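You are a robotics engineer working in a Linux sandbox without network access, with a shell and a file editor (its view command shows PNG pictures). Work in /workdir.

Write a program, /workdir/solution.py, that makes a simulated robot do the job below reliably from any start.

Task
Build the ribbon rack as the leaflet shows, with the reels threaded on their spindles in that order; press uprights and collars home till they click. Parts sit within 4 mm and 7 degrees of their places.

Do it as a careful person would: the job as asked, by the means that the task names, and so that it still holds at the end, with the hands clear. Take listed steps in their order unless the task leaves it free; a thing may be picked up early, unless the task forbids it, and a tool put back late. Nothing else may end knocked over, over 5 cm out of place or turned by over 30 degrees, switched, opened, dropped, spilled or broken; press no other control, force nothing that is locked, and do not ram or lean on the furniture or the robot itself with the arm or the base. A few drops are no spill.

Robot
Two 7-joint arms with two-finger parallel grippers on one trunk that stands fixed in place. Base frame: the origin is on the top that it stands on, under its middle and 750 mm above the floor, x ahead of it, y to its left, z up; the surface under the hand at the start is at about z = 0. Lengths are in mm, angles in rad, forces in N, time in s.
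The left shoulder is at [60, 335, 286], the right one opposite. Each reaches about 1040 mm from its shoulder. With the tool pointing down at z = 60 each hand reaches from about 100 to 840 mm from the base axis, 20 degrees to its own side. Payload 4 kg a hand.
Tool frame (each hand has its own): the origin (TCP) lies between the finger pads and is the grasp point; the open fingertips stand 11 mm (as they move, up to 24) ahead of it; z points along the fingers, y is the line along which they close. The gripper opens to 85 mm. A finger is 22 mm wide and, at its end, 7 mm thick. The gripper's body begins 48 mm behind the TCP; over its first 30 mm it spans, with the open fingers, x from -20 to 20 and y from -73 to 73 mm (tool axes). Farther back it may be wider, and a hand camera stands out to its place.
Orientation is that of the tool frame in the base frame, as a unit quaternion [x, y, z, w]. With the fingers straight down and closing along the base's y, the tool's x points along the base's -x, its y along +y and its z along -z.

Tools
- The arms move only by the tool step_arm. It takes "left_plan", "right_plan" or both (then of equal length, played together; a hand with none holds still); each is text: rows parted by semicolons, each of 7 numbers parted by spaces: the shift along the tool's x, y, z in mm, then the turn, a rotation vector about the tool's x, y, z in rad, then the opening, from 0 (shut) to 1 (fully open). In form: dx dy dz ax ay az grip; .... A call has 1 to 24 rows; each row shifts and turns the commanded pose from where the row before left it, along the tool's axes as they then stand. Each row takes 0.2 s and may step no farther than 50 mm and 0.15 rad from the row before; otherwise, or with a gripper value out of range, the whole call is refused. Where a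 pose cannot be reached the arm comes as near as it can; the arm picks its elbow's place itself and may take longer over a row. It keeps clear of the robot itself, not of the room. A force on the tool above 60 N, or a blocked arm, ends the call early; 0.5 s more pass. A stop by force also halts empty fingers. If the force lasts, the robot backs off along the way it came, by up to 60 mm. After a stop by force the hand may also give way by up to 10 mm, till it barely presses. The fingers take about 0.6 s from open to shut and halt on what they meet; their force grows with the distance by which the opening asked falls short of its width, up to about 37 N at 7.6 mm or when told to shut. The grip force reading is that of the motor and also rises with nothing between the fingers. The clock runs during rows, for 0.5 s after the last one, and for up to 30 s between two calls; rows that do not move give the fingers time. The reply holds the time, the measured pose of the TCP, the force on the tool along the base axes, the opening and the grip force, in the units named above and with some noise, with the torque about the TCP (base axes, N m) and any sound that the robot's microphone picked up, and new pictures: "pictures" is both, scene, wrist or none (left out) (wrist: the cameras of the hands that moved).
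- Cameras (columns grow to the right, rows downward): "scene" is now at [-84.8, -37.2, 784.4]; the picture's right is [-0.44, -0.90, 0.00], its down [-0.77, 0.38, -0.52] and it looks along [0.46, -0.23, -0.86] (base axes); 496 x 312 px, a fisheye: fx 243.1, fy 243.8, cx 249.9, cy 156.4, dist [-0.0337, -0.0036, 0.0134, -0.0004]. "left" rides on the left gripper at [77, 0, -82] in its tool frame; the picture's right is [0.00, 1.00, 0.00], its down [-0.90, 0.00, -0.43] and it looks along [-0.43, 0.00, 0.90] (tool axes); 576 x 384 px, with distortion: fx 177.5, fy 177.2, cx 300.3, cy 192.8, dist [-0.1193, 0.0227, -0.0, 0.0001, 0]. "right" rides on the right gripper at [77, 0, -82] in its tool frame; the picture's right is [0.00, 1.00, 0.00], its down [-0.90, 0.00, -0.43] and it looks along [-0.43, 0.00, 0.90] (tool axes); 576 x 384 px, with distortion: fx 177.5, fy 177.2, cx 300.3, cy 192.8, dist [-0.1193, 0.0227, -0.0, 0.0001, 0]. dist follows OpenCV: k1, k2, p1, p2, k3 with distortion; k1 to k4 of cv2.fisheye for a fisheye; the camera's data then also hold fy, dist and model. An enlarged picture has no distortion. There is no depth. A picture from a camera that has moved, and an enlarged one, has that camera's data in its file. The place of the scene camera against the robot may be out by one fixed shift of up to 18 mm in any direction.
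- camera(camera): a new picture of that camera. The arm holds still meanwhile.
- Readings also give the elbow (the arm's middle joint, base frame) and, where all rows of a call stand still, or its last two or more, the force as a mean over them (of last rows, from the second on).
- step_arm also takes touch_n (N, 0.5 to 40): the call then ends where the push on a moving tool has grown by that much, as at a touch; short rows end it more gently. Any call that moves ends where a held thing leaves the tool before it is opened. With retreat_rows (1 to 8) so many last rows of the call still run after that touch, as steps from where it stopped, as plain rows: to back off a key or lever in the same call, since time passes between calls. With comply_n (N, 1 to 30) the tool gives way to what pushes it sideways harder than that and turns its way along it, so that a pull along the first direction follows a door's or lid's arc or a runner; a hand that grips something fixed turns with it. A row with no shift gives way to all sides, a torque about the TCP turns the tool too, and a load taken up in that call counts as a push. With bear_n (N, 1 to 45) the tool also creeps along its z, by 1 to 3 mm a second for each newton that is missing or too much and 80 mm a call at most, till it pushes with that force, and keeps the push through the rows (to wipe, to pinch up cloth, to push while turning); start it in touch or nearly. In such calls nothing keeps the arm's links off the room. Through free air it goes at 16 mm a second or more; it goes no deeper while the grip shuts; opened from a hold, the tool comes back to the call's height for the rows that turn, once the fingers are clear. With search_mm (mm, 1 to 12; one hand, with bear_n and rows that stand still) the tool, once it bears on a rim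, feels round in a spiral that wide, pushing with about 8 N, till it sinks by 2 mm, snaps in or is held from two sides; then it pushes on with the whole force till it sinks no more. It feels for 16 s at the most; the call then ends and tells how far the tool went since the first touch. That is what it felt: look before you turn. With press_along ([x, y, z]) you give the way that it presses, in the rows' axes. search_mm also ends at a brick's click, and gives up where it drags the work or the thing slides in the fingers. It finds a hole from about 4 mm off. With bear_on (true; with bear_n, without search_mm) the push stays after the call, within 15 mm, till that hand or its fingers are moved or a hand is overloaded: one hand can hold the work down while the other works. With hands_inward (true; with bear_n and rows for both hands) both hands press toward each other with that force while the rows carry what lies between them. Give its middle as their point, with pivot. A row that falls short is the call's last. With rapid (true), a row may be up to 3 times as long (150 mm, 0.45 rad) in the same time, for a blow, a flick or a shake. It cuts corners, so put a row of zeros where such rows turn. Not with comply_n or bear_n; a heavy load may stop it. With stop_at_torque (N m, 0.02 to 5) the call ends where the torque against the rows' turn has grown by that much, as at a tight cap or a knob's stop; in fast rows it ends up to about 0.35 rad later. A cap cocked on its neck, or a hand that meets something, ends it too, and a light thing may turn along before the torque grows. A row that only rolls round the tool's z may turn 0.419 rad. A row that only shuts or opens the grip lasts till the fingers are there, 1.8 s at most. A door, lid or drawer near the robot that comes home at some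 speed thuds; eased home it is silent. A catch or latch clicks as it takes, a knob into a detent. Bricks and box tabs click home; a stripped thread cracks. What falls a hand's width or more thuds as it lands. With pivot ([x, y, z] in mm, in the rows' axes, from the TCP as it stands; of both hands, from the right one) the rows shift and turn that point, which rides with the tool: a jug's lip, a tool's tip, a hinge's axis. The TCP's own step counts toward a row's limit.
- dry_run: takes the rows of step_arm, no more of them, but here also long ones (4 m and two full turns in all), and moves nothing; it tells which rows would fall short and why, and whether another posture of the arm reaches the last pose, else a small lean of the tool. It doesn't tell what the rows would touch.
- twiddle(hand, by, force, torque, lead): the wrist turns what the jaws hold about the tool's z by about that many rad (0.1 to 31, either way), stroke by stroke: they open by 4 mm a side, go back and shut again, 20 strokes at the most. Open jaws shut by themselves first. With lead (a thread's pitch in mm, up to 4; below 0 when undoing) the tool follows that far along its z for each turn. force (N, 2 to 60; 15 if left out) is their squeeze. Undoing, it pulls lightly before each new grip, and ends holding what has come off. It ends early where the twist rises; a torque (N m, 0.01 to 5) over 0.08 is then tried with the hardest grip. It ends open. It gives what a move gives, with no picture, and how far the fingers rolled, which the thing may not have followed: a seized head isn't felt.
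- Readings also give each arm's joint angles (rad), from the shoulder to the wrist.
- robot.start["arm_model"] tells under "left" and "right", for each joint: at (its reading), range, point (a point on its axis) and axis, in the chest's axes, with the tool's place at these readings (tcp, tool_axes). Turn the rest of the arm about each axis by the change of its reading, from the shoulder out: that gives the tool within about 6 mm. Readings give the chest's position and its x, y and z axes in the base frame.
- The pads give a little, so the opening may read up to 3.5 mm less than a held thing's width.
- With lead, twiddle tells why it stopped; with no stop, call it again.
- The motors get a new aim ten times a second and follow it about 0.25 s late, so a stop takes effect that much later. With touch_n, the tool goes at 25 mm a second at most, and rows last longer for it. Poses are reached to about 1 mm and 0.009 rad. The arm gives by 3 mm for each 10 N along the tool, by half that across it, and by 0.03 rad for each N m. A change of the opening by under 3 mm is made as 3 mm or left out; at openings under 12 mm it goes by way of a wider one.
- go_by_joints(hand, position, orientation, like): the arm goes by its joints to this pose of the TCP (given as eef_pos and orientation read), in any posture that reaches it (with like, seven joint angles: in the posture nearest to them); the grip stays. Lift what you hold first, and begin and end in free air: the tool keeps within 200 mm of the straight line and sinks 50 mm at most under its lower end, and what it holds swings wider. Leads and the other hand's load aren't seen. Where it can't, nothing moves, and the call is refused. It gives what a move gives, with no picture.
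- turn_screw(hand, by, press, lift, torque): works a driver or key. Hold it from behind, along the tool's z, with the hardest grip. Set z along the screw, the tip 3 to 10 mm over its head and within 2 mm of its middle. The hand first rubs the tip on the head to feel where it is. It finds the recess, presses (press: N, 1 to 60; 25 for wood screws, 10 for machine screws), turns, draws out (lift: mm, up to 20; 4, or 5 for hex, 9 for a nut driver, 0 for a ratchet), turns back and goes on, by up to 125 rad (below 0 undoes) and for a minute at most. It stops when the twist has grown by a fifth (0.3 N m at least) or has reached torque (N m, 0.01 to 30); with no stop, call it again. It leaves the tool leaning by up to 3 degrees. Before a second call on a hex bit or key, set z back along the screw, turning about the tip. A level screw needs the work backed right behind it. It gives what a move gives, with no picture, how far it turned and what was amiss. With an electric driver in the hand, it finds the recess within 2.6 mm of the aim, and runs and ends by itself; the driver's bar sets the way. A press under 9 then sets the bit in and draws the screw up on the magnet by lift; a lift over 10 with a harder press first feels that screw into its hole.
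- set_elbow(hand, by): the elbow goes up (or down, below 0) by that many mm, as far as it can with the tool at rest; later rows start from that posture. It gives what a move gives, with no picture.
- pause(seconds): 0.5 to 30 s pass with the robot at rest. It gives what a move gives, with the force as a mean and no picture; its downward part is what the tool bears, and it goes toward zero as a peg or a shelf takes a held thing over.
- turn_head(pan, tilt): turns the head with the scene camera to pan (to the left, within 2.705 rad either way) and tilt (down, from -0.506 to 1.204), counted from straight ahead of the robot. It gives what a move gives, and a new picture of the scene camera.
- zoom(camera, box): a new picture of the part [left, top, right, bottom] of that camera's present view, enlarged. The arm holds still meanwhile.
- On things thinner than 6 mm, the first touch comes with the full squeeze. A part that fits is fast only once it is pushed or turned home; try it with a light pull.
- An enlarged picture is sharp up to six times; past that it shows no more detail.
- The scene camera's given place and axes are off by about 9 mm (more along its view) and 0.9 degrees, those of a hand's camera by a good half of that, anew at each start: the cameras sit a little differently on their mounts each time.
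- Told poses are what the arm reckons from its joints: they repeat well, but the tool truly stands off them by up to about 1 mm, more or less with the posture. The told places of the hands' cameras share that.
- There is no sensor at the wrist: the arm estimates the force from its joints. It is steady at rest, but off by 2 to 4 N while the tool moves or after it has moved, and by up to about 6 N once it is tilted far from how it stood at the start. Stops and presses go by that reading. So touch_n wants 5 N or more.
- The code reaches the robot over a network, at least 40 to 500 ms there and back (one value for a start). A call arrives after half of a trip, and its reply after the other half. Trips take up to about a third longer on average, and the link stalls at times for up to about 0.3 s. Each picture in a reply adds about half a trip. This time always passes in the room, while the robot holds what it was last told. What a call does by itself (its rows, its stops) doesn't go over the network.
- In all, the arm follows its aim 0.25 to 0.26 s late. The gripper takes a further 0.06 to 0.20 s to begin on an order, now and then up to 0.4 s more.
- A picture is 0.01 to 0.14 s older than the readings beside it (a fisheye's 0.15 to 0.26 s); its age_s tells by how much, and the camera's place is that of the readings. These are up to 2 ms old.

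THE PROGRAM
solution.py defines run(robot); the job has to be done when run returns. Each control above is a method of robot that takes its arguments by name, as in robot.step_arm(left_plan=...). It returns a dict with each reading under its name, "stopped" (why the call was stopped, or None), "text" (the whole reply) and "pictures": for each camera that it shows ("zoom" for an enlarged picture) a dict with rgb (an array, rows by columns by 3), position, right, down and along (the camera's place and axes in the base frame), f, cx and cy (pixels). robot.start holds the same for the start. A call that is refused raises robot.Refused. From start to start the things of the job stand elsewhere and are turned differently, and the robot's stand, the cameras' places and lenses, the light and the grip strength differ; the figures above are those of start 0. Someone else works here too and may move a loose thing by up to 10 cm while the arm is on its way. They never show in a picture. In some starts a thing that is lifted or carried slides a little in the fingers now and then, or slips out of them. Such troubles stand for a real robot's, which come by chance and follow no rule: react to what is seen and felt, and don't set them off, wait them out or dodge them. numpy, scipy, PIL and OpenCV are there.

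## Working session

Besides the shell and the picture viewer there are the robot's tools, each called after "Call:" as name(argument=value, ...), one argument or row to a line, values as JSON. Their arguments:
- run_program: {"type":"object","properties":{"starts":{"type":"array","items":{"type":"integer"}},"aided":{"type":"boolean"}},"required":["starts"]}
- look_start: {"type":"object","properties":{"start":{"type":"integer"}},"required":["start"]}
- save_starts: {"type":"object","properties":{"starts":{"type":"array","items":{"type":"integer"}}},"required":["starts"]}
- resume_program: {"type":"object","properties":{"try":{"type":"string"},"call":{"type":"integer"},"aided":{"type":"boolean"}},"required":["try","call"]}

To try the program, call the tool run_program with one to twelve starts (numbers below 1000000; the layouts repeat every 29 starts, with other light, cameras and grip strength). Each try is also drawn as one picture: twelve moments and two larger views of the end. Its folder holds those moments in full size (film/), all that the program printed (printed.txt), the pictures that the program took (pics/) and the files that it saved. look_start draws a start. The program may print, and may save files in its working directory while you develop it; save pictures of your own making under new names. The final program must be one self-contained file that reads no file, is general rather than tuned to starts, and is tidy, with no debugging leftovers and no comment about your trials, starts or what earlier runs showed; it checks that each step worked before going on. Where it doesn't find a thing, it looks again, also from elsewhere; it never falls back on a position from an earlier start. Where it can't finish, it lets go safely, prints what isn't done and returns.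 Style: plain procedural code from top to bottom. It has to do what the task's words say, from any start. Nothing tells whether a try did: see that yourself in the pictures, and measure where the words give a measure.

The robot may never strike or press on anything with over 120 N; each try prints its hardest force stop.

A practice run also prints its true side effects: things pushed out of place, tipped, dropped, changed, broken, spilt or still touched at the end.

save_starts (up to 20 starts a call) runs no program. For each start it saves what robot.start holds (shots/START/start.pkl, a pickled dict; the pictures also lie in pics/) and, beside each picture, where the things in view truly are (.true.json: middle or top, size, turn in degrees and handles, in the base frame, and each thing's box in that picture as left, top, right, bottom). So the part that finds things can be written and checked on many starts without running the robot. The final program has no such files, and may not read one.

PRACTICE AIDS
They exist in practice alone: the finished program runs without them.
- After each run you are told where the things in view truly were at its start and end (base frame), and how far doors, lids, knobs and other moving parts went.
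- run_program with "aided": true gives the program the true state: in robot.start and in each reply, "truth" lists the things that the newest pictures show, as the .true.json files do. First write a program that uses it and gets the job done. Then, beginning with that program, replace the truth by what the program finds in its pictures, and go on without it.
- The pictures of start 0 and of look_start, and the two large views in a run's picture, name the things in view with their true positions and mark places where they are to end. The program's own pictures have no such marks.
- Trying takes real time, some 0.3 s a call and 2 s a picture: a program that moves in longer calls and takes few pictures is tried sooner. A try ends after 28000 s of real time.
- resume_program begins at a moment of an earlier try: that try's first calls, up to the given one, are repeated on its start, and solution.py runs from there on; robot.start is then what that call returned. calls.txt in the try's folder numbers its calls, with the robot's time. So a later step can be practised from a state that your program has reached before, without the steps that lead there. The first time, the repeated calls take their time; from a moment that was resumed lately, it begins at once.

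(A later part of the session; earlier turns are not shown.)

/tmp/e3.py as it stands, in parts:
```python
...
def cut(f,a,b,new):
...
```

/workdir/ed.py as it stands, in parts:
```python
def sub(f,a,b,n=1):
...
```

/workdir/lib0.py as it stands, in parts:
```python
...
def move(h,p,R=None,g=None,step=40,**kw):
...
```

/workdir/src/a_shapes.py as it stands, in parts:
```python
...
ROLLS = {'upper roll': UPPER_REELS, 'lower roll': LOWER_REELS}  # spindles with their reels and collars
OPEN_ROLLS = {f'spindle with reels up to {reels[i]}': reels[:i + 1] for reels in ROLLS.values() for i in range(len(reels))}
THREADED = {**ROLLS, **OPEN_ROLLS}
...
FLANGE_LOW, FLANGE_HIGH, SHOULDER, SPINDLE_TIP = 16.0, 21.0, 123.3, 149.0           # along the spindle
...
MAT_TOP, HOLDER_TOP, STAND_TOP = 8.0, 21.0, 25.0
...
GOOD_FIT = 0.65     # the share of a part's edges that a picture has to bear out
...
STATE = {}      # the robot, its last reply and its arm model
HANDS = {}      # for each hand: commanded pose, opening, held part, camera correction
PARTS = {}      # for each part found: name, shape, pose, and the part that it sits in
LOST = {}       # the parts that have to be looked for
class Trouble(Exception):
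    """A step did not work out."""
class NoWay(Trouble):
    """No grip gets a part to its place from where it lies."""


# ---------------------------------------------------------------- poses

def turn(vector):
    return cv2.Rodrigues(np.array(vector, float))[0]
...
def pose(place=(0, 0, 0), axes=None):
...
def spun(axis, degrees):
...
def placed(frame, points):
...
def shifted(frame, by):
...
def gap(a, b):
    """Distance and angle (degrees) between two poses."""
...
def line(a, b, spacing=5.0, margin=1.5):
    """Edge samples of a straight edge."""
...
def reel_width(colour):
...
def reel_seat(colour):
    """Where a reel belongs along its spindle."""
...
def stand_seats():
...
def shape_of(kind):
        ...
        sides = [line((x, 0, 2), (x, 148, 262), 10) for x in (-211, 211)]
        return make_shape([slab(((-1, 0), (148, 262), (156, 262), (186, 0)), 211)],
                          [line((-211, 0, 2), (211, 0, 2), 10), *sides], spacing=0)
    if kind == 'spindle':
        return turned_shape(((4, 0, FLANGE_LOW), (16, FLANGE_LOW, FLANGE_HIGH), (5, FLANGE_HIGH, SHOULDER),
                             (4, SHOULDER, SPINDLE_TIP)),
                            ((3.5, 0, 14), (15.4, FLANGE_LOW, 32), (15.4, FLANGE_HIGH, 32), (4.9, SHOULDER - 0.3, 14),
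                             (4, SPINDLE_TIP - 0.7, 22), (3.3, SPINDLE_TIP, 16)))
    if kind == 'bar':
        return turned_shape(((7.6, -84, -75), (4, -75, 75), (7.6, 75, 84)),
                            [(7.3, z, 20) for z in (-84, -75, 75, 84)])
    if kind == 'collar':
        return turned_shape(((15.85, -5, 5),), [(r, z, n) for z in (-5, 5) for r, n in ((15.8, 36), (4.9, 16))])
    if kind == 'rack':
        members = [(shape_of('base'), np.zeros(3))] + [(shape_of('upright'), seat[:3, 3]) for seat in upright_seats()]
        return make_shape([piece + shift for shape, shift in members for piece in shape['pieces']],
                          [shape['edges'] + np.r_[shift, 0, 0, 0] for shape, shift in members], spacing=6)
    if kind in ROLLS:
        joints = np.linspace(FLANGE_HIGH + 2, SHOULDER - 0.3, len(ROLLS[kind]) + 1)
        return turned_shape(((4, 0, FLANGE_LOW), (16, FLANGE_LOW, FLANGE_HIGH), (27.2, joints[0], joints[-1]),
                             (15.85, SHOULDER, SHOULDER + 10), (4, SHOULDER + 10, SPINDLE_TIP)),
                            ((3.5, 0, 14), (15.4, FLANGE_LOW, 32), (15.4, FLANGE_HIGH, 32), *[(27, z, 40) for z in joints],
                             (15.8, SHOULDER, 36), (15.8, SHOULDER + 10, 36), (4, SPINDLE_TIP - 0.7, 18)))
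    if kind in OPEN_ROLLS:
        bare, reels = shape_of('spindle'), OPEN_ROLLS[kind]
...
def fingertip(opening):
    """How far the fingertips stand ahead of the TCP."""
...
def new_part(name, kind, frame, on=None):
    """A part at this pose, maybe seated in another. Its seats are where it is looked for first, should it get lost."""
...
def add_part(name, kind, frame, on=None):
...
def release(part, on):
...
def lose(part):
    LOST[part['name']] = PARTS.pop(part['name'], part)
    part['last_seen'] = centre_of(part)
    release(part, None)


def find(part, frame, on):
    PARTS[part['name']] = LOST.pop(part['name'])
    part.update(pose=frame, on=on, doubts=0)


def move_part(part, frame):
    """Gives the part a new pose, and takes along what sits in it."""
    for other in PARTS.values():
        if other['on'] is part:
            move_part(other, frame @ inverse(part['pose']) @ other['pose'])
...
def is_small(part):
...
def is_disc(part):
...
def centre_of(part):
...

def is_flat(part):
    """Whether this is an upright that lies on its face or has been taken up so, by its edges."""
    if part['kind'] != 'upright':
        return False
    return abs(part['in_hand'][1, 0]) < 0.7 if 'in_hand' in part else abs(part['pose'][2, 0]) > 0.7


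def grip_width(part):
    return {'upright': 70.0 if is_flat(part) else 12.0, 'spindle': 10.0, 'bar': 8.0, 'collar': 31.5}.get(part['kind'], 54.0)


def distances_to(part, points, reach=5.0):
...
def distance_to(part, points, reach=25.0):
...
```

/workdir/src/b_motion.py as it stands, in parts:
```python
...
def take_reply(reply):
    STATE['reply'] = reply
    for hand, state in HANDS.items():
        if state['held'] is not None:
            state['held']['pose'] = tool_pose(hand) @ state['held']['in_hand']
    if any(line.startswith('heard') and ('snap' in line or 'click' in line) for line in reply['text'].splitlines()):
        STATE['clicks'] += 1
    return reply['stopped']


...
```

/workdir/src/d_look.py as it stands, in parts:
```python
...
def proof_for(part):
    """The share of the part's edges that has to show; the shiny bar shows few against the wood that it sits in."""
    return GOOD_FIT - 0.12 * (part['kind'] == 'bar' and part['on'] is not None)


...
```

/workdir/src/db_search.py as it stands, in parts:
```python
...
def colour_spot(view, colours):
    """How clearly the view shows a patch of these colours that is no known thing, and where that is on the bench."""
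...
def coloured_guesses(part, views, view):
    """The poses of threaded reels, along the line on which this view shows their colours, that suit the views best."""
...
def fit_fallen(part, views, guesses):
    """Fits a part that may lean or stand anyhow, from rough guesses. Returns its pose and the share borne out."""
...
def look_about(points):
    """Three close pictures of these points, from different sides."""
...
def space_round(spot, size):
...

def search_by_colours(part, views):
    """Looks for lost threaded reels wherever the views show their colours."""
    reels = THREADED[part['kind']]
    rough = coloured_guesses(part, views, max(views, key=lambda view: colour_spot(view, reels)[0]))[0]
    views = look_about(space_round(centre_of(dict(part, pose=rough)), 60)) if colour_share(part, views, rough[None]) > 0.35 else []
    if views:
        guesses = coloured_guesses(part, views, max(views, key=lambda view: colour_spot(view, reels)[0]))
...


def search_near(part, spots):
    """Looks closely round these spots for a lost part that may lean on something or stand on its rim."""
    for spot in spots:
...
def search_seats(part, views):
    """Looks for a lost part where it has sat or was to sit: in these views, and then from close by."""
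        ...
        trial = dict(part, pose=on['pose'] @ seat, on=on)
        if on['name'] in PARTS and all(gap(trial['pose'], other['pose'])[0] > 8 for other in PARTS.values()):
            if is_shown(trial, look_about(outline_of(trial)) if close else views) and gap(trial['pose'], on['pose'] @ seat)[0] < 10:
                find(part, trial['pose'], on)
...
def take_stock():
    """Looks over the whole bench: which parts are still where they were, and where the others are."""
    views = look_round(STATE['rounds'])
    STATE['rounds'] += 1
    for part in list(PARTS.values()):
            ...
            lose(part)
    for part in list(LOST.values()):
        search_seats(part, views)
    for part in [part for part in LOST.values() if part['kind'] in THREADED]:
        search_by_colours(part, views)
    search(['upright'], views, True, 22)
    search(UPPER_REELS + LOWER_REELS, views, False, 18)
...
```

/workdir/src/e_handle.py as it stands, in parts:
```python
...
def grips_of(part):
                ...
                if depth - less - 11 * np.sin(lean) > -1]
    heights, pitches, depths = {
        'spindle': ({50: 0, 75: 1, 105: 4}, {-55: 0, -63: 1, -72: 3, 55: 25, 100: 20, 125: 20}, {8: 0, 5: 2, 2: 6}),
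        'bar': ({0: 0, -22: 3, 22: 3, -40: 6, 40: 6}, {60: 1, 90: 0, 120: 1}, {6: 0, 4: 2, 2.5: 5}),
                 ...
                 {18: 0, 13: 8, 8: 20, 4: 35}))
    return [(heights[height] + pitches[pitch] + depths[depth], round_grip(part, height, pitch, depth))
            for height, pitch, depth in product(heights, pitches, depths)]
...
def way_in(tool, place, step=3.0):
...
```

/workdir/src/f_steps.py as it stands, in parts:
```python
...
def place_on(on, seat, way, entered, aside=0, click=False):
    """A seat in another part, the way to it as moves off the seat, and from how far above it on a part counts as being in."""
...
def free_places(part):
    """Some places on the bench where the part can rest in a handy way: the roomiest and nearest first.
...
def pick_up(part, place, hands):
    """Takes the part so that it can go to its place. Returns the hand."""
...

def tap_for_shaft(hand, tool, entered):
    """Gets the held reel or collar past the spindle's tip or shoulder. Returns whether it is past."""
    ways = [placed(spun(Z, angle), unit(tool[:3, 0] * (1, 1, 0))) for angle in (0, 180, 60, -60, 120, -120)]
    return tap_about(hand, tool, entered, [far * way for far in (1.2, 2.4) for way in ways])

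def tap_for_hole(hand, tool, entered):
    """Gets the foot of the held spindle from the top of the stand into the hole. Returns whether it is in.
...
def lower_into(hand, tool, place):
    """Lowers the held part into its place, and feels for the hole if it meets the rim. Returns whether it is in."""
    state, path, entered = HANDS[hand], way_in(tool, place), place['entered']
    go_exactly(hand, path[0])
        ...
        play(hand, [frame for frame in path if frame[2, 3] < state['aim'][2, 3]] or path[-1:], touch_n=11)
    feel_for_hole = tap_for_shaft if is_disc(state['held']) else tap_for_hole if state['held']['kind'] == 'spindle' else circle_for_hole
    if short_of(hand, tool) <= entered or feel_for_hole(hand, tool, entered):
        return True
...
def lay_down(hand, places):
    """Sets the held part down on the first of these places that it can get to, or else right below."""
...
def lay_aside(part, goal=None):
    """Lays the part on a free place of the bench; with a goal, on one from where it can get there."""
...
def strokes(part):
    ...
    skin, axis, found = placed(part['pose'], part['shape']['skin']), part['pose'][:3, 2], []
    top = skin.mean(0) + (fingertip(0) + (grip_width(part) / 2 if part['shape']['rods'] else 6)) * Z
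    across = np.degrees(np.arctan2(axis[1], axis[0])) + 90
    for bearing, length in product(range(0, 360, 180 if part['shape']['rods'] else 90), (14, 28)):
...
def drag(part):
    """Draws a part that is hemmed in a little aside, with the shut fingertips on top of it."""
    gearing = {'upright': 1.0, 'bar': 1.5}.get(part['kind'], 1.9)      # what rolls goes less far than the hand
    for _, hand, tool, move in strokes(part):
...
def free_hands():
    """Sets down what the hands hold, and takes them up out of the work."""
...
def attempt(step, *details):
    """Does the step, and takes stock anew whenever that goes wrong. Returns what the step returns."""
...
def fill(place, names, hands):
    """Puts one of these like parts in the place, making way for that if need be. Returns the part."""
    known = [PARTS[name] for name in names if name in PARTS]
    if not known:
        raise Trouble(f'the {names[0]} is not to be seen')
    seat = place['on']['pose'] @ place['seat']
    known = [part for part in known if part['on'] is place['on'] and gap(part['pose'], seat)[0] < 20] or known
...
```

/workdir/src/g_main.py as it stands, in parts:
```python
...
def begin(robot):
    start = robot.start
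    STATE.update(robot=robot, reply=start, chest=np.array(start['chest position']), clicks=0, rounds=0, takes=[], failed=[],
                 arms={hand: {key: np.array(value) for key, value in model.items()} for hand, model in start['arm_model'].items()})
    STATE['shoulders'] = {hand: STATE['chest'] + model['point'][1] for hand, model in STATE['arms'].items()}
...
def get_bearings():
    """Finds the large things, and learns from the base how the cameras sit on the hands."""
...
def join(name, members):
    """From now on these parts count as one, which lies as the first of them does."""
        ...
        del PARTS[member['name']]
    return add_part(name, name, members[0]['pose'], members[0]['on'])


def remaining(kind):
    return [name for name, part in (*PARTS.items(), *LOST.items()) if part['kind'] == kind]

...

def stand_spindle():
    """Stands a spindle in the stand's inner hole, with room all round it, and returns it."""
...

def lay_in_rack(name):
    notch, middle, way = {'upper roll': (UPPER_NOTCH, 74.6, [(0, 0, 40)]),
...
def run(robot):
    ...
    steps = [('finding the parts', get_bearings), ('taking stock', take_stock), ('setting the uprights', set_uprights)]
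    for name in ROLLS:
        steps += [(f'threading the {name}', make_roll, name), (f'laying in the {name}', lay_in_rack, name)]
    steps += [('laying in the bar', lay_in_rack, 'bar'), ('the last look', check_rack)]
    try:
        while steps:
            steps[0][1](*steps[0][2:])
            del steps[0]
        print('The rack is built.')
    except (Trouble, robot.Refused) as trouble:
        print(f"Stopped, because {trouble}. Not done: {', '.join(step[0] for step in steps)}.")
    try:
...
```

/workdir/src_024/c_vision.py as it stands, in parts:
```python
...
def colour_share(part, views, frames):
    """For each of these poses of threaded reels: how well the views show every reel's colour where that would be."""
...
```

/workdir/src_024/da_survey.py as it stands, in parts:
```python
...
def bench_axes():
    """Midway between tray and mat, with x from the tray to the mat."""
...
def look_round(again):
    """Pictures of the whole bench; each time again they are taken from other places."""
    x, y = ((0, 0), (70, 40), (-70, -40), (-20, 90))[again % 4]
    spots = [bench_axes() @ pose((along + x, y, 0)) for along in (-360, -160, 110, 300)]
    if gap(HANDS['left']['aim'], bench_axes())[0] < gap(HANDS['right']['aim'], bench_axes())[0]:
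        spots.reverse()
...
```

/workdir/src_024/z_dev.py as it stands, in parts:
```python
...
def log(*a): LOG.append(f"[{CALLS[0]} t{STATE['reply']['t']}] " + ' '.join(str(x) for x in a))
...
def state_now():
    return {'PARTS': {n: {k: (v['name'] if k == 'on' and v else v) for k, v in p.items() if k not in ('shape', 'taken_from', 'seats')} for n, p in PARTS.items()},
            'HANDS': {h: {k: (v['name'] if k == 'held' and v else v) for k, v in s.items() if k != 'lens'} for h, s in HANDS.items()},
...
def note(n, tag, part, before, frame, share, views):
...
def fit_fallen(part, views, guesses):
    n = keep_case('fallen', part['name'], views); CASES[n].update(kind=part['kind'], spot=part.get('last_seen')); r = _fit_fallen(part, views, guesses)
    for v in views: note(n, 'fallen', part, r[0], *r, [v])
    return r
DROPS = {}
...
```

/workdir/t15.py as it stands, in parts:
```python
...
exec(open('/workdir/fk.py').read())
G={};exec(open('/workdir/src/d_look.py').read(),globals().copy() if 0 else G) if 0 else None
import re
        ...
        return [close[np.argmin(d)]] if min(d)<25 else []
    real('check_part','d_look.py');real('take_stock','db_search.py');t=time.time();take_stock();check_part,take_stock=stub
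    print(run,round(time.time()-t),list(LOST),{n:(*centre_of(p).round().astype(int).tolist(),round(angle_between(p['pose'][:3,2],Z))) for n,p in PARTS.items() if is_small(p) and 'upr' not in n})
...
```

```bash
cd /workdir; cat > /tmp/ed1.py <<'EOF'
exec(open('/tmp/e3.py').read())
sub('f_steps.py',"(0, 180, 60, -60, 120, -120)","(180, 0, 120, -120, 60, -60)")
sub('a_shapes.py','''    """No grip gets a part to its place from where it lies."""
''','''    """No grip gets a part to its place from where it lies."""


class CameApart(Exception):
    """A roll has lost its collar in a fall."""
''')
sub('a_shapes.py','''    part['last_seen'] = centre_of(part)
    release(part, None)
''','''    part['last_seen'] = centre_of(part)
    release(part, None)
    for reel in unpack(part):
        lose(reel)


def unpack(part):
    """Lets the loose reels on a spindle count as parts of their own again. Returns them."""
    reels = [add_part(colour, colour, part['pose'] @ reel_seat(colour), part) for colour in OPEN_ROLLS.get(part['kind'], ())]
    if reels:
        part.update(kind='spindle', shape=shape_of('spindle'))
    return reels
''')
sub('a_shapes.py','''def grip_width(part):
''','''def grip_width(part):
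    if part['kind'] in OPEN_ROLLS:
        return 8.0
''')
sub('b_motion.py','''    if any(line.startswith('heard') and ('snap' in line or 'click' in line) for line in reply['text'].splitlines()):
        STATE['clicks'] += 1
''','''    heard = ' '.join(line for line in reply['text'].splitlines() if line.startswith('heard'))
    STATE['clicks'] += 'snap' in heard or 'click' in heard
    STATE['popped'] |= ' pop' in heard
''')
sub('g_main.py',"clicks=0, rounds=0, takes=[], failed=[],\n                 ","clicks=0, popped=False, rounds=0,\n                 takes=[], failed=[], spindles={},\n                 ")
cut('g_main.py','def stand_spindle','def lay_in_rack','''def stand_spindle(name):
    """Stands a spindle for this roll in the stand's inner hole, with room all round it, and returns it."""
    tray = PARTS['tray']
    place = place_on(tray, stand_seats()[0], [pose(26 * Z)], 6)
    foot = placed(tray['pose'] @ place['seat'], (0, 0, 30))
    spindle = STATE['spindles'].get(name) or min(
        remaining('spindle'), key=lambda part: distance_to(part, [foot], 500) + 1e3 * (part['name'] in LOST))
    STATE['spindles'][name] = fill(place, [spindle['name']], ('right', 'left'))
    for part in list(PARTS.values()):
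        skin = placed(part['pose'], part['shape']['skin'])
        if part is not spindle and is_small(part) and distance_to(spindle, skin[skin[:, 2] > STAND_TOP + 8], 70) < 65:
            lay_aside(part)
    unpack(spindle)
    return spindle


def make_roll(name):
    """Threads the reels on a spindle and locks them with a collar."""
    spindle = attempt(stand_spindle, name)
    members = [spindle]
    for colour in ROLLS[name]:
        depth = SPINDLE_TIP - reel_seat(colour)[2, 3] + reel_width(colour) / 2
        place = place_on(spindle, shifted(reel_seat(colour), 2 * Z), [pose((depth + 7) * Z)], 4, aside=55)
        members.append(attempt(fill, place, [colour], ('left', 'right')))
        members[-1]['pose'] = spindle['pose'] @ reel_seat(colour)
    place = place_on(spindle, pose((0, 0, SHOULDER + 5)), [pose(34 * Z)], 15, aside=40, click=True)
    members.append(attempt(fill, place, [collar['name'] for collar in remaining('collar')], ('right', 'left')))
    join(name, members)
    STATE['popped'] = False


def mount_roll(name):
    """Makes the roll and lays it in the rack; once more, should it come apart on the way."""
    for _ in range(3):
        make_roll(name)
        with suppress(CameApart):
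            return lay_in_rack(name)
    raise Trouble(f'the {name} keeps coming apart')


''')
sub('g_main.py','''    return add_part(name, name, members[0]['pose'], members[0]['on'])
''','''    add_part(name, name, members[0]['pose'], members[0]['on'])['members'] = members
''')
sub('g_main.py','''    return [name for name, part in (*PARTS.items(), *LOST.items()) if part['kind'] == kind]''','''    return [part for part in (*PARTS.values(), *LOST.values()) if part['kind'] == kind]''')
sub('g_main.py','''    for name in ROLLS:
        steps += [(f'threading the {name}', make_roll, name), (f'laying in the {name}', lay_in_rack, name)]
''','''    steps += [(f'threading and laying in the {name}', mount_roll, name) for name in ROLLS]
''')
sub('f_steps.py','''    if not known:
        raise Trouble(f'the {names[0]} is not to be seen')
''','''    if not known:
        raise Trouble(f'the {names[0]} is not to be seen') if names[0] in LOST else CameApart(f'the {names[0]} came apart')
''')
sub('g_main.py','''    except (Trouble, robot.Refused) as trouble:
        print(f"Stopped''','''    except (Trouble, CameApart, robot.Refused) as trouble:
        print(f"Stopped''')
cut('db_search.py','def search_by_colours','def search_near','''def search_by_colours(part, kinds, views):
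    """Looks for a lost spindle with reels, which is of one of these kinds, wherever the views show their colours."""
    def guesses(trial):
        return coloured_guesses(trial, views, max(views, key=lambda view: colour_spot(view, THREADED[trial['kind']])[0]))

    def colours(trial):
        return colour_share(trial, views, trial['pose'][None])[0]

    trials = [new_part(part['name'], kind, pose()) for kind in kinds]
    for trial in trials:
        trial['pose'] = guesses(trial)[0]
    rough = max(trials, key=lambda trial: len(THREADED[trial['kind']]) * (colours(trial) - 0.35))
    views = look_about(space_round(centre_of(rough), 60 if len(kinds) == 1 else 100)) if colours(rough) > 0.35 else []
    if not views:
        return
    for trial in trials:
        trial['pose'], trial['share'] = fit_fallen(trial, views, [rough['pose']] + guesses(trial))
    best = max(trials, key=lambda trial: len(THREADED[trial['kind']]) * (colours(trial) + trial['share'] - 1.1))
    if best['share'] > proof_for(best) and colours(best) > 0.4:
        part.update(kind=best['kind'], shape=best['shape'])
        find(part, best['pose'], None)
        for colour in OPEN_ROLLS.get(best['kind'], ()):
            del LOST[colour]


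''')
sub('db_search.py','''    for part in [part for part in LOST.values() if part['kind'] in THREADED]:
        search_by_colours(part, views)
''','''    for name, spindle in STATE['spindles'].items():
        kinds = [kind for kind, reels in OPEN_ROLLS.items() if set(reels) <= set(LOST) & set(ROLLS[name])]
        if name in LOST:
            search_by_colours(LOST[name], [name], views)
        elif spindle['name'] in LOST and kinds:
            search_by_colours(spindle, kinds, views)
''')
sub('db_search.py','''    for part in list(LOST.values()):
        search_seats(part, views)
''','''    for name in ROLLS:
        for member in LOST.pop(name)['members'] if name in LOST and STATE['popped'] else ():
            lose(member)
    for part in list(LOST.values()):
        search_seats(part, views)
''')
sub('db_search.py',"    views = look_round(STATE['rounds'])\n","    views = look_round(STATE['rounds'])\n")
sub('da_survey.py','''    """Pictures of the whole bench; each time again they are taken from other places."""
    x, y = ((0, 0), (70, 40), (-70, -40), (-20, 90))[again % 4]
    spots = [bench_axes() @ pose((along + x, y, 0)) for along in (-360, -160, 110, 300)]
''','''    """Pictures of the bench; each time again from other places, and also of its far corners if a part is missing."""
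    x, y = ((0, 0), (70, 40), (-70, -40), (-20, 70))[again % 4]
    spots = [(-360, 0), (-160, 0), (110, 0), (300, 0)]
    spots = [(-380, 200), *spots, (380, 200)] if again and LOST else spots
    spots = [bench_axes() @ pose((along + x, back + y, 0)) for along, back in spots]
''')
sub('d_look.py','''    """The share of the part's edges that has to show; the shiny bar shows few against the wood that it sits in."""
    return GOOD_FIT - 0.12 * (part['kind'] == 'bar' and part['on'] is not None)''','''    """The share of the part's edges that has to show. Loose reels stray, and the bar hardly shows against its seat."""
    return GOOD_FIT - 0.12 * (part['kind'] in OPEN_ROLLS or (part['kind'] == 'bar' and part['on'] is not None))''')
cut('e_handle.py','    heights, pitches, depths = {\n','    return [(heights[height]','''    if kind == 'bar':
        heights, pitches, depths = {0: 0, -22: 3, 22: 3, -40: 6, 40: 6}, {60: 1, 90: 0, 120: 1}, {6: 0, 4: 2, 2.5: 5}
    elif kind in ROLLS:
        heights, depths = {72: 0, 58: 3, 90: 4}, {18: 0, 13: 8, 8: 20, 4: 35}
        pitches = {72: 0, 85: 1, 60: 3, 48: 8, 110: 6, 130: 12, -72: 8, -110: 6, -130: 12}
    else:
        heights, depths = {50: 0, 75: 1, 105: 4} if kind == 'spindle' else {138: 0}, {8: 0, 5: 2, 2: 6}
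        pitches = {-55: 0, -63: 1, -72: 3, 55: 25, 100: 20, 125: 20}
''')
sub('f_steps.py','''    top = skin.mean(0) + (fingertip(0) + (grip_width(part) / 2 if part['shape']['rods'] else 6)) * Z
''','''    top = skin.mean(0) + (fingertip(0) + {'upright': 6, 'spindle': 5, 'bar': 4}.get(part['kind'], part['shape']['high'][0])) * Z
''')
sub('f_steps.py','''    feel_for_hole = tap_for_shaft if is_disc(state['held']) else tap_for_hole if state['held']['kind'] == 'spindle' else circle_for_hole
''','''    if is_disc(part) or part['kind'] in OPEN_ROLLS:
        feel_for_hole = tap_round
    else:
        feel_for_hole = tap_along_sight if part['kind'] == 'spindle' else circle_for_hole
''')
sub('f_steps.py',"    state, path, entered = HANDS[hand], way_in(tool, place), place['entered']","    state, part, path, entered = HANDS[hand], HANDS[hand]['held'], way_in(tool, place), place['entered']")
sub('f_steps.py','def tap_for_hole(','def tap_along_sight(')
sub('f_steps.py','''def tap_for_shaft(hand, tool, entered):
    """Gets the held reel or collar past the spindle's tip or shoulder. Returns whether it is past."""''','''def tap_round(hand, tool, entered):
    """Gets the held part off a rim that would go along with it if it rubbed. Returns whether it is in."""''')
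EOF
python3 /tmp/ed1.py; python3 mk.py dev.py; grep -n "top = skin.mean" -B4 -A3 src_024/f_steps.py | head -20
```

```text
2317 lines ['a_shapes.py', 'b_motion.py', 'c_vision.py', 'd_look.py', 'da_survey.py', 'db_search.py', 'e_handle.py', 'f_steps.py', 'g_main.py', 'z_dev.py']
304-
305-def strokes(part):
306-    """Ways to roll or slide a lying part to where it can be taken: cost, hand, the tool's pose on it, and the move."""
307-    skin, axis, found = placed(part['pose'], part['shape']['skin']), part['pose'][:3, 2], []
308:    top = skin.mean(0) + (fingertip(0) + (grip_width(part) / 2 if part['shape']['rods'] else 6)) * Z
309-    across = np.degrees(np.arctan2(axis[1], axis[0])) + 90
310-    for bearing, length in product(range(0, 360, 180 if part['shape']['rods'] else 90), (14, 28)):
311-        move = placed(spun(Z, across + bearing), length * X)
```

```bash
cd /workdir; cat > /tmp/ed1.py <<'EOF'
exec(open('/tmp/e3.py').read())
cut('f_steps.py','def strokes(part)','        move = placed(spun(Z, across','''def can_roll(part):
    return part['kind'] != 'upright' and abs(part['pose'][2, 2]) < 0.7


def strokes(part):
    """Ways to roll or slide a lying part to where it can be taken: cost, hand, the tool's pose on it, and the move."""
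    skin, axis, found = placed(part['pose'], part['shape']['skin']), part['pose'][:3, 2], []
    top = skin.mean(0)
    top[2] = skin[np.argsort(np.hypot(*(skin - top)[:, :2].T))[:20], 2].max() + fingertip(0)
    across = np.degrees(np.arctan2(axis[1], axis[0])) + 90
    for bearing, length in product(range(0, 360, 180 if can_roll(part) else 90), (14, 28)):
''')
sub('f_steps.py','''    gearing = {'upright': 1.0, 'bar': 1.5}.get(part['kind'], 1.9)      # what''','''    gearing = 1.5 if part['kind'] == 'bar' else 1.9 if can_roll(part) else 1.0      # what''')
sub('db_search.py','''        if on['name'] in PARTS and all(gap(trial['pose'], other['pose'])[0] > 8 for other in PARTS.values()):
''','''        vacant = all(gap(trial['pose'], other['pose'])[0] > 8 for other in PARTS.values())
        if vacant and on['name'] in PARTS and not can_roll(on):
''')
s=open('src/f_steps.py').read();b='''def can_roll(part):
    return part['kind'] != 'upright' and abs(part['pose'][2, 2]) < 0.7


''';open('src/f_steps.py','w').write(s.replace(b,''));sub('a_shapes.py','def is_flat(part):',b+'def is_flat(part):')
sub('z_dev.py',"('shape', 'taken_from', 'seats')","('shape', 'taken_from', 'seats', 'members')")
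sub('z_dev.py',"    for v in views: note(n, 'fallen', part, r[0], *r, [v])\n","    note(n, 'fallen ' + part['kind'].split()[-1], part, r[0], *r, views)\n    if part['kind'] in THREADED: log('colours', colour_share(part, views, r[0][None]) * 100)\n")
EOF
python3 /tmp/ed1.py; cat > devopen.py <<'EOF'
def dev(robot):
    rng = np.random.default_rng(int(abs(robot.start['left_eef_pos'][0]) * 10) + SEED)
    begin(robot); get_bearings(); take_stock()
    name = list(ROLLS)[rng.integers(2)]
    for k in sorted(rng.choice(len(ROLLS[name]), 3, replace=False) + 1):
        spindle = attempt(stand_spindle, name)
        for colour in ROLLS[name][:k]:
            depth = SPINDLE_TIP - reel_seat(colour)[2, 3] + reel_width(colour) / 2
            place = place_on(spindle, shifted(reel_seat(colour), 2 * Z), [pose((depth + 7) * Z)], 4, aside=55)
            attempt(fill, place, [colour], ('left', 'right'))
        for colour in ROLLS[name][:k]: del PARTS[colour]
        kind = f'spindle with reels up to {colour}'; spindle.update(kind=kind, shape=shape_of(kind))
        DROPS[spindle['name']] = rng.uniform(0.65, 1.0)
        try:
            places = free_places(spindle); rng.shuffle(places)
            for place in places:
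                with suppress(NoWay): lay_down(pick_up(spindle, place, ('right', 'left')), [place]); break
        except Trouble as t: print(k, colour, t)
        free_hands(); take_stock(); print('found', spindle['name'] in PARTS, spindle['kind'].split()[-1], centre_of(spindle).round(), list(LOST))
    attempt(stand_spindle, name); print('stood')
SEED = 0
EOF
python3 mk.py devopen.py
```

```text
2343 lines ['a_shapes.py', 'b_motion.py', 'c_vision.py', 'd_look.py', 'da_survey.py', 'db_search.py', 'e_handle.py', 'f_steps.py', 'g_main.py', 'z_dev.py']
```

Call:
run_program(
  starts=[24,37,26,32],
)

```text
start 24: the program ran to its end; ended at 1687 s after 728 calls; force stops 0; side effects: none; picture: runs/025_start24/film.png
truly, at the start (base frame, mm): ribbon rack base middle [482.0, -68.0, 12.0], turned -95.0 degrees; reel spindle middle [480.0, -275.0, 84.0], turned 90.0 degrees; narrow ribbon reel middle [394.0, 204.0, 14.0], turned -158.0 degrees; narrow ribbon reel middle [681.0, 291.0, 15.0], turned 22.0 degrees; narrow ribbon reel middle [540.0, 124.0, 18.0], turned 90.0 degrees; narrow ribbon reel middle [454.0, 296.0, 18.0], turned 90.0 degrees; narrow ribbon reel middle [626.0, 210.0, 18.0], turned 90.0 degrees; reel spindle middle [480.0, -215.0, 84.0], turned 90.0 degrees; wide ribbon reel middle [408.0, 101.0, 19.0], turned -122.0 degrees; wide ribbon reel middle [583.0, 288.0, 21.0], turned 119.0 degrees; wide ribbon reel middle [636.0, -18.0, 13.0], turned 80.0 degrees; wide ribbon reel middle [540.0, 210.0, 21.0], turned 90.0 degrees; guide bar middle [598.0, -366.0, 14.0], turned -80.0 degrees; rack upright middle [483.0, -405.0, 69.0], turned 90.0 degrees; rack upright middle [483.0, -345.0, 69.0], turned 90.0 degrees; spindle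 collar middle [663.0, -320.0, 13.0], turned 61.0 degrees
truly, at the end (base frame, mm): ribbon rack base middle [482.0, -68.0, 12.0], turned -95.0 degrees; reel spindle middle [687.0, -500.0, 25.0], turned -69.0 degrees; narrow ribbon reel middle [724.0, -485.0, 26.0], turned 107.0 degrees; narrow ribbon reel middle [682.0, -502.0, 26.0], turned 106.0 degrees; narrow ribbon reel middle [540.0, 124.0, 18.0], turned 90.0 degrees; narrow ribbon reel middle [454.0, 296.0, 18.0], turned 90.0 degrees; narrow ribbon reel middle [626.0, 210.0, 18.0], turned 90.0 degrees; reel spindle middle [652.0, -138.0, 11.0], turned 64.0 degrees; wide ribbon reel middle [408.0, 101.0, 19.0], turned -122.0 degrees; wide ribbon reel middle [583.0, 288.0, 21.0], turned 119.0 degrees; wide ribbon reel middle [636.0, -18.0, 13.0], turned 80.0 degrees; wide ribbon reel middle [540.0, 210.0, 21.0], turned 90.0 degrees; guide bar middle [598.0, -366.0, 14.0], turned -80.0 degrees; rack upright middle [483.0, -405.0, 69.0], turned 90.0 degrees; rack upright middle [651.0, -214.0, 83.0], turned 46.0 degrees; spindle collar middle [663.0, -320.0, 13.0], turned 61.0 degrees
test drop spindle 1 [ 650. -438.  101.]
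2 orange the spindle 1 slipped out
found False spindle [ 263. -564.   11.] ['spindle 1', 'red']
Looking again: the spindle 1 is not to be seen.
Looking again: the spindle 1 is not to be seen.
Looking again: the spindle 1 is not to be seen.
Looking again: the spindle 1 is not to be seen.
Looking again: the spindle 1 is not to be seen.
Looking again: the spindle 1 is not to be seen.
ot)
         ~~~^^^^^^^
  File "solution.py", line 2328, in dev
    spindle = attempt(stand_spindle, name)
  File "solution.py", line 2075, in attempt
    return step(*details)
  File "solution.py", line 2157, in stand_spindle
    STATE['spindles'][name] = fill(place, [spindle['name']], ('right', 'left'))
                              ~~~~^^^^^^^^^^^^^^^^^^^^^^^^^^^^^^^^^^^^^^^^^^^^^
  File "solution.py", line 2082, in fill
    raise Trouble(f'the {names[0]} is not to be seen') if names[0] in LOST else CameApart(f'the {names[0]} came apart')
<run_path>.Trouble: the spindle 1 is not to be seen

[728 t1686.3] stock 298 LOST ['spindle 1', 'red'] {'upright 1': ([649.0, -213.0, 83.0], 90), 'upright 2': ([483.0, -403.0, 69.0], 0), 'spindle 2': ([651.0, -140.0, 11.0], 95), 'purple': ([408.0, 101.0
[728 t1686.3] TROUBLE the spindle 1 is not to be seen
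cpu 401

start 37: the program ran to its end; ended at 1186 s after 600 calls; force stops 0; side effects: none; picture: runs/025_start37/film.png
truly, at the start (base frame, mm): ribbon rack base middle [536.0, -65.0, 12.0], turned -169.0 degrees; reel spindle middle [594.0, -391.0, 14.0], turned -160.0 degrees; narrow ribbon reel middle [396.0, 197.0, 15.0], turned -90.0 degrees; narrow ribbon reel middle [626.0, 296.0, 18.0], turned 90.0 degrees; narrow ribbon reel middle [540.0, 124.0, 18.0], turned 90.0 degrees; narrow ribbon reel middle [454.0, 296.0, 18.0], turned 90.0 degrees; narrow ribbon reel middle [688.0, 199.0, 14.0], turned 106.0 degrees; reel spindle middle [480.0, -215.0, 84.0], turned 90.0 degrees; wide ribbon reel middle [398.0, 90.0, 17.0], turned -75.0 degrees; wide ribbon reel middle [540.0, 296.0, 21.0], turned 90.0 degrees; wide ribbon reel middle [705.0, -96.0, 13.0], turned 12.0 degrees; wide ribbon reel middle [547.0, 199.0, 21.0], turned -74.0 degrees; guide bar middle [442.0, -457.0, 8.0], turned 167.0 degrees; rack upright middle [483.0, -405.0, 69.0], turned 90.0 degrees; rack upright middle [483.0, -345.0, 69.0], turned 90.0 degrees; spindle collar middle [692.0, -398.0, 9.0], turned 72.0 degrees
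truly, at the end (base frame, mm): ribbon rack base middle [536.0, -65.0, 12.0], turned -169.0 degrees; reel spindle middle [594.0, -391.0, 14.0], turned -160.0 degrees; narrow ribbon reel middle [396.0, 197.0, 15.0], turned -90.0 degrees; narrow ribbon reel middle [626.0, 296.0, 18.0], turned 90.0 degrees; narrow ribbon reel middle [540.0, 124.0, 18.0], turned 90.0 degrees; narrow ribbon reel middle [454.0, 296.0, 18.0], turned 90.0 degrees; narrow ribbon reel middle [688.0, 199.0, 14.0], turned 106.0 degrees; reel spindle middle [480.0, -274.0, 84.0], turned -179.0 degrees; wide ribbon reel middle [480.0, -275.0, 43.0], turned -127.0 degrees; wide ribbon reel middle [480.0, -275.0, 68.0], turned 146.0 degrees; wide ribbon reel middle [480.0, -275.0, 93.0], turned 47.0 degrees; wide ribbon reel middle [480.0, -275.0, 118.0], turned 53.0 degrees; guide bar middle [442.0, -457.0, 8.0], turned 167.0 degrees; rack upright middle [483.0, -404.0, 69.0], turned 90.0 degrees; rack upright middle [652.0, -214.0, 83.0], turned 135.0 degrees; spindle collar middle [692.0, -398.0, 9.0], turned 71.0 degrees
test drop spindle 2 [ 444. -110.   71.]
1 purple the spindle 2 slipped out
found True spindle [ 447. -109.   29.] []
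Looking again: the spindle 2 does not sit right.
Looking again: something is in the way of the pink.
test drop spindle 2 [474.  35. 153.]
2 pink the spindle 2 slipped out
found True pink [513.  57.  27.] []
test drop spindle 2 [533.  63.  89.]
4 teal the spindle 2 slipped out
found True teal [554.  65.  26.] []
stood
cpu 172

start 26: the program ran to its end; ended at 1404 s after 580 calls; force stops 0; side effects: ribbon rod0 on the floor; reel red on the floor; picture: runs/025_start26/film.png
truly, at the start (base frame, mm): ribbon rack base middle [501.0, -87.0, 12.0], turned 95.0 degrees; reel spindle middle [480.0, -325.0, 84.0], turned 90.0 degrees; narrow ribbon reel middle [396.0, 166.0, 15.0], turned -49.0 degrees; narrow ribbon reel middle [626.0, 246.0, 18.0], turned 90.0 degrees; narrow ribbon reel middle [540.0, 74.0, 18.0], turned 90.0 degrees; narrow ribbon reel middle [454.0, 246.0, 18.0], turned 90.0 degrees; narrow ribbon reel middle [654.0, 168.0, 18.0], turned 4.0 degrees; reel spindle middle [480.0, -265.0, 84.0], turned 90.0 degrees; wide ribbon reel middle [396.0, 67.0, 17.0], turned 3.0 degrees; wide ribbon reel middle [540.0, 246.0, 21.0], turned 90.0 degrees; wide ribbon reel middle [702.0, -90.0, 13.0], turned 4.0 degrees; wide ribbon reel middle [540.0, 160.0, 21.0], turned 90.0 degrees; guide bar middle [608.0, -429.0, 14.0], turned 97.0 degrees; rack upright middle [483.0, -455.0, 69.0], turned 90.0 degrees; rack upright middle [483.0, -395.0, 69.0], turned 90.0 degrees; spindle collar middle [664.0, -365.0, 13.0], turned -32.0 degrees
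truly, at the end (base frame, mm): ribbon rack base middle [501.0, -87.0, 12.0], turned 95.0 degrees; reel spindle middle [815.0, -68.0, -728.0], turned 85.0 degrees; narrow ribbon reel middle [774.0, -63.0, -724.0], turned 81.0 degrees; narrow ribbon reel middle [626.0, 246.0, 18.0], turned 90.0 degrees; narrow ribbon reel middle [540.0, 74.0, 18.0], turned 90.0 degrees; narrow ribbon reel middle [454.0, 246.0, 18.0], turned 90.0 degrees; narrow ribbon reel middle [654.0, 168.0, 18.0], turned 4.0 degrees; reel spindle middle [451.0, -219.0, 11.0], turned -110.0 degrees; wide ribbon reel middle [396.0, 67.0, 17.0], turned 3.0 degrees; wide ribbon reel middle [540.0, 246.0, 21.0], turned 90.0 degrees; wide ribbon reel middle [702.0, -90.0, 13.0], turned 4.0 degrees; wide ribbon reel middle [540.0, 160.0, 21.0], turned 90.0 degrees; guide bar middle [608.0, -429.0, 14.0], turned 97.0 degrees; rack upright middle [483.0, -455.0, 69.0], turned 90.0 degrees; rack upright middle [651.0, -165.0, 75.0], turned 45.0 degrees; spindle collar middle [664.0, -365.0, 13.0], turned -32.0 degrees
test drop spindle 1 [652. -14. 140.]
1 red the spindle 1 slipped out
found True spindle [671. -49.  11.] []
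Looking again: there is no way to carry the spindle 1.
Looking again: the spindle 1 is not where it was.
Looking again: there is no way to carry the spindle 1.
Looking again: the spindle 1 is not to be seen.
Looking again: the spindle 1 is not to be seen.
Looking again: the spindle 1 is not to be seen.
ot)
         ~~~^^^^^^^
  File "solution.py", line 2328, in dev
    spindle = attempt(stand_spindle, name)
  File "solution.py", line 2075, in attempt
    return step(*details)
  File "solution.py", line 2157, in stand_spindle
    STATE['spindles'][name] = fill(place, [spindle['name']], ('right', 'left'))
                              ~~~~^^^^^^^^^^^^^^^^^^^^^^^^^^^^^^^^^^^^^^^^^^^^^
  File "solution.py", line 2082, in fill
    raise Trouble(f'the {names[0]} is not to be seen') if names[0] in LOST else CameApart(f'the {names[0]} came apart')
<run_path>.Trouble: the spindle 1 is not to be seen

[580 t1403.4] stock 276 LOST ['red', 'spindle 1'] {'upright 1': ([650.0, -165.0, 75.0], 90), 'upright 2': ([485.0, -455.0, 69.0], 0), 'spindle 2': ([452.0, -216.0, 11.0], 95), 'orange': ([627.0, 248.0
[580 t1403.4] TROUBLE the spindle 1 is not to be seen
cpu 272

start 32: the program ran to its end; ended at 1384 s after 629 calls; force stops 0; side effects: ribbon rod0 is still touched; picture: runs/025_start32/film.png
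truly, at the start (base frame, mm): ribbon rack base middle [583.0, -65.0, 12.0], turned 176.0 degrees; reel spindle middle [471.0, -283.0, 84.0], turned 95.0 degrees; narrow ribbon reel middle [454.0, 210.0, 18.0], turned 90.0 degrees; narrow ribbon reel middle [705.0, 287.0, 10.0], turned 17.0 degrees; narrow ribbon reel middle [540.0, 124.0, 18.0], turned 90.0 degrees; narrow ribbon reel middle [454.0, 296.0, 18.0], turned 90.0 degrees; narrow ribbon reel middle [626.0, 210.0, 18.0], turned 90.0 degrees; reel spindle middle [466.0, -223.0, 84.0], turned 95.0 degrees; wide ribbon reel middle [345.0, 203.0, 13.0], turned 132.0 degrees; wide ribbon reel middle [540.0, 296.0, 21.0], turned 90.0 degrees; wide ribbon reel middle [628.0, 80.0, 19.0], turned -40.0 degrees; wide ribbon reel middle [540.0, 210.0, 21.0], turned 90.0 degrees; guide bar middle [686.0, -295.0, 12.0], turned -65.0 degrees; rack upright middle [485.0, -412.0, 69.0], turned 95.0 degrees; rack upright middle [480.0, -352.0, 69.0], turned 95.0 degrees; spindle collar middle [688.0, -347.0, 10.0], turned -71.0 degrees
truly, at the end (base frame, mm): ribbon rack base middle [583.0, -65.0, 12.0], turned 176.0 degrees; reel spindle middle [464.0, -273.0, 104.0], turned 110.0 degrees; narrow ribbon reel middle [465.0, -275.0, 61.0], turned 109.0 degrees; narrow ribbon reel middle [705.0, 287.0, 10.0], turned 17.0 degrees; narrow ribbon reel middle [540.0, 124.0, 18.0], turned 90.0 degrees; narrow ribbon reel middle [454.0, 296.0, 18.0], turned 90.0 degrees; narrow ribbon reel middle [626.0, 210.0, 18.0], turned 90.0 degrees; reel spindle middle [445.0, -91.0, 11.0], turned 173.0 degrees; wide ribbon reel middle [345.0, 203.0, 13.0], turned 132.0 degrees; wide ribbon reel middle [540.0, 296.0, 21.0], turned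 90.0 degrees; wide ribbon reel middle [628.0, 80.0, 19.0], turned -40.0 degrees; wide ribbon reel middle [540.0, 210.0, 21.0], turned 90.0 degrees; guide bar middle [686.0, -294.0, 12.0], turned -65.0 degrees; rack upright middle [485.0, -412.0, 69.0], turned 95.0 degrees; rack upright middle [593.0, -319.0, 83.0], turned -1.0 degrees; spindle collar middle [688.0, -347.0, 10.0], turned -70.0 degrees
test drop spindle 1 [447. -88. 135.]
1 red the spindle 1 slipped out
found True spindle [449. -52.  27.] []
Looking again: something is in the way of the spindle 1.
Looking again: there is no way to carry the spindle 1.
Looking again: the spindle 1 is not where it was.
Looking again: the spindle 1 is not where it was.
Looking again: there is no way to carry the spindle 1.
Looking again: the spindle 1 is not where it was.
part, place, hands)] * 2
             ~~~~~^^^^^^^^^^^^^^^^^^^^
  File "solution.py", line 1908, in carry
    if not any(insert(hand, line_up(hand, place), place) for _ in range(3)):
           ~~~^^^^^^^^^^^^^^^^^^^^^^^^^^^^^^^^^^^^^^^^^^^^^^^^^^^^^^^^^^^^^
  File "solution.py", line 1908, in <genexpr>
    if not any(insert(hand, line_up(hand, place), place) for _ in range(3)):
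                            ~~~~~~~^^^^^^^^^^^^^
  File "solution.py", line 1785, in line_up
    raise Trouble(f"there is no way to carry the {part['name']}")
<run_path>.Trouble: there is no way to carry the spindle 1

[629 t1382.9] fit 258 k300 c629 rest tray 0.96 d[ 0.9  0.5 -0.1] r[ 0.1  0.  -0.1] at [ 535.5 -312.8    0.2]
[629 t1382.9] TROUBLE there is no way to carry the spindle 1
cpu 339
```

```bash
cd /workdir; for s in 24 37 26 32; do echo == $s; awk '/TEST DROP/{n++; p=1} p&&!/^  /{print} /stock [0-9]+ LOST/{p=0}' runs/025_start$s/log.txt | grep "DROP\|fallen\|colours\|close spindle . [TF]" | sed -e 's/ d\[.*\] at/ at/' | cut -c1-110; done
```

```text
== 24
[167 t366.8] TEST DROP spindle 1 0.9334893824628341 [ 650.2 -437.6  101.2]
[208 t460.2] close spindle 1 False 1
[214 t475.8] close spindle 1 False 2
[222 t493.1] close spindle 1 False 2
[231 t513.5] fit 81 k87 c231 fallen spindle spindle 1 0.48 at [ 613.1 -439.7   27.4]
[238 t545.4] fit 82 k88 c238 fallen red red 0.56 at [ 260.6 -452.5   33. ]
[245 t558.8] fit 83 k89 c245 fallen red red 0.48 at [ 270.3 -440.3   23.9]
[252 t581.2] fit 84 k90 c252 fallen orange orange 0.74 at [ 682.5 -499.9   23.3]
== 37
[183 t375.1] TEST DROP spindle 2 0.8893505781987395 [ 443.8 -109.8   71.3]
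[236 t461.5] fit 86 k95 c236 fallen purple spindle 2 0.36 at [ 406.1 -101.8    5.2]
[236 t461.5] colours [54.9]
[244 t498.4] close spindle 2 False 2
[255 t526.8] close spindle 2 False 2
[264 t541.7] fit 93 k100 c264 fallen spindle spindle 2 0.76 at [373.8 -98.1  22.4]
[272 t572.1] fit 94 k101 c272 fallen purple purple 0.74 at [ 409.9 -103.9   24.9]
[420 t853.7] TEST DROP spindle 2 0.7654970900896936 [473.7  35.  153.1]
[465 t921.1] fit 178 k197 c465 fallen purple spindle 2 0.54 at [440.   40.5  33. ]
[465 t921.1] colours [50.1]
[465 t921.1] fit 179 k198 c465 fallen pink spindle 2 0.74 at [440.8  39.2  25.5]
[465 t921.1] colours [67.5]
[541 t1084.7] TEST DROP spindle 2 0.8003358709533667 [532.8  62.7  89.1]
[581 t1145.6] fit 219 k246 c581 fallen purple spindle 2 0.42 at [483.6  61.5  17.5]
[581 t1145.6] colours [47.6]
[581 t1145.6] fit 220 k247 c581 fallen pink spindle 2 0.50 at [486.7  65.6  15.5]
[581 t1145.6] colours [64.2]
[581 t1145.6] fit 221 k248 c581 fallen white spindle 2 0.61 at [480.2  66.1  27.8]
[581 t1145.6] colours [64.2]
[581 t1145.6] fit 222 k249 c581 fallen teal spindle 2 0.75 at [479.2  65.1  26.3]
[581 t1145.6] colours [67.]
== 26
[149 t383.1] TEST DROP spindle 1 0.835998678385838 [651.6 -14.4 140. ]
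[183 t456.2] fit 72 k82 c183 fallen red spindle 1 0.46 at [649.8 -75.2  -3.4]
[183 t456.2] colours [53.9]
[187 t482.2] close spindle 1 True 1
[194 t497.7] fit 75 k85 c194 fallen red red 0.81 at [643.7 -76.5  25.2]
== 32
[145 t310.2] TEST DROP spindle 1 0.8116563692127183 [446.8 -88.3 134.5]
[190 t378.6] fit 72 k80 c190 fallen red spindle 1 0.41 at [409.  -44.2   4.9]
[190 t378.6] colours [59.6]
[197 t412.1] close spindle 1 True 2
[207 t431.5] fit 76 k83 c207 fallen red red 0.66 at [410.3 -42.8  22. ]
```

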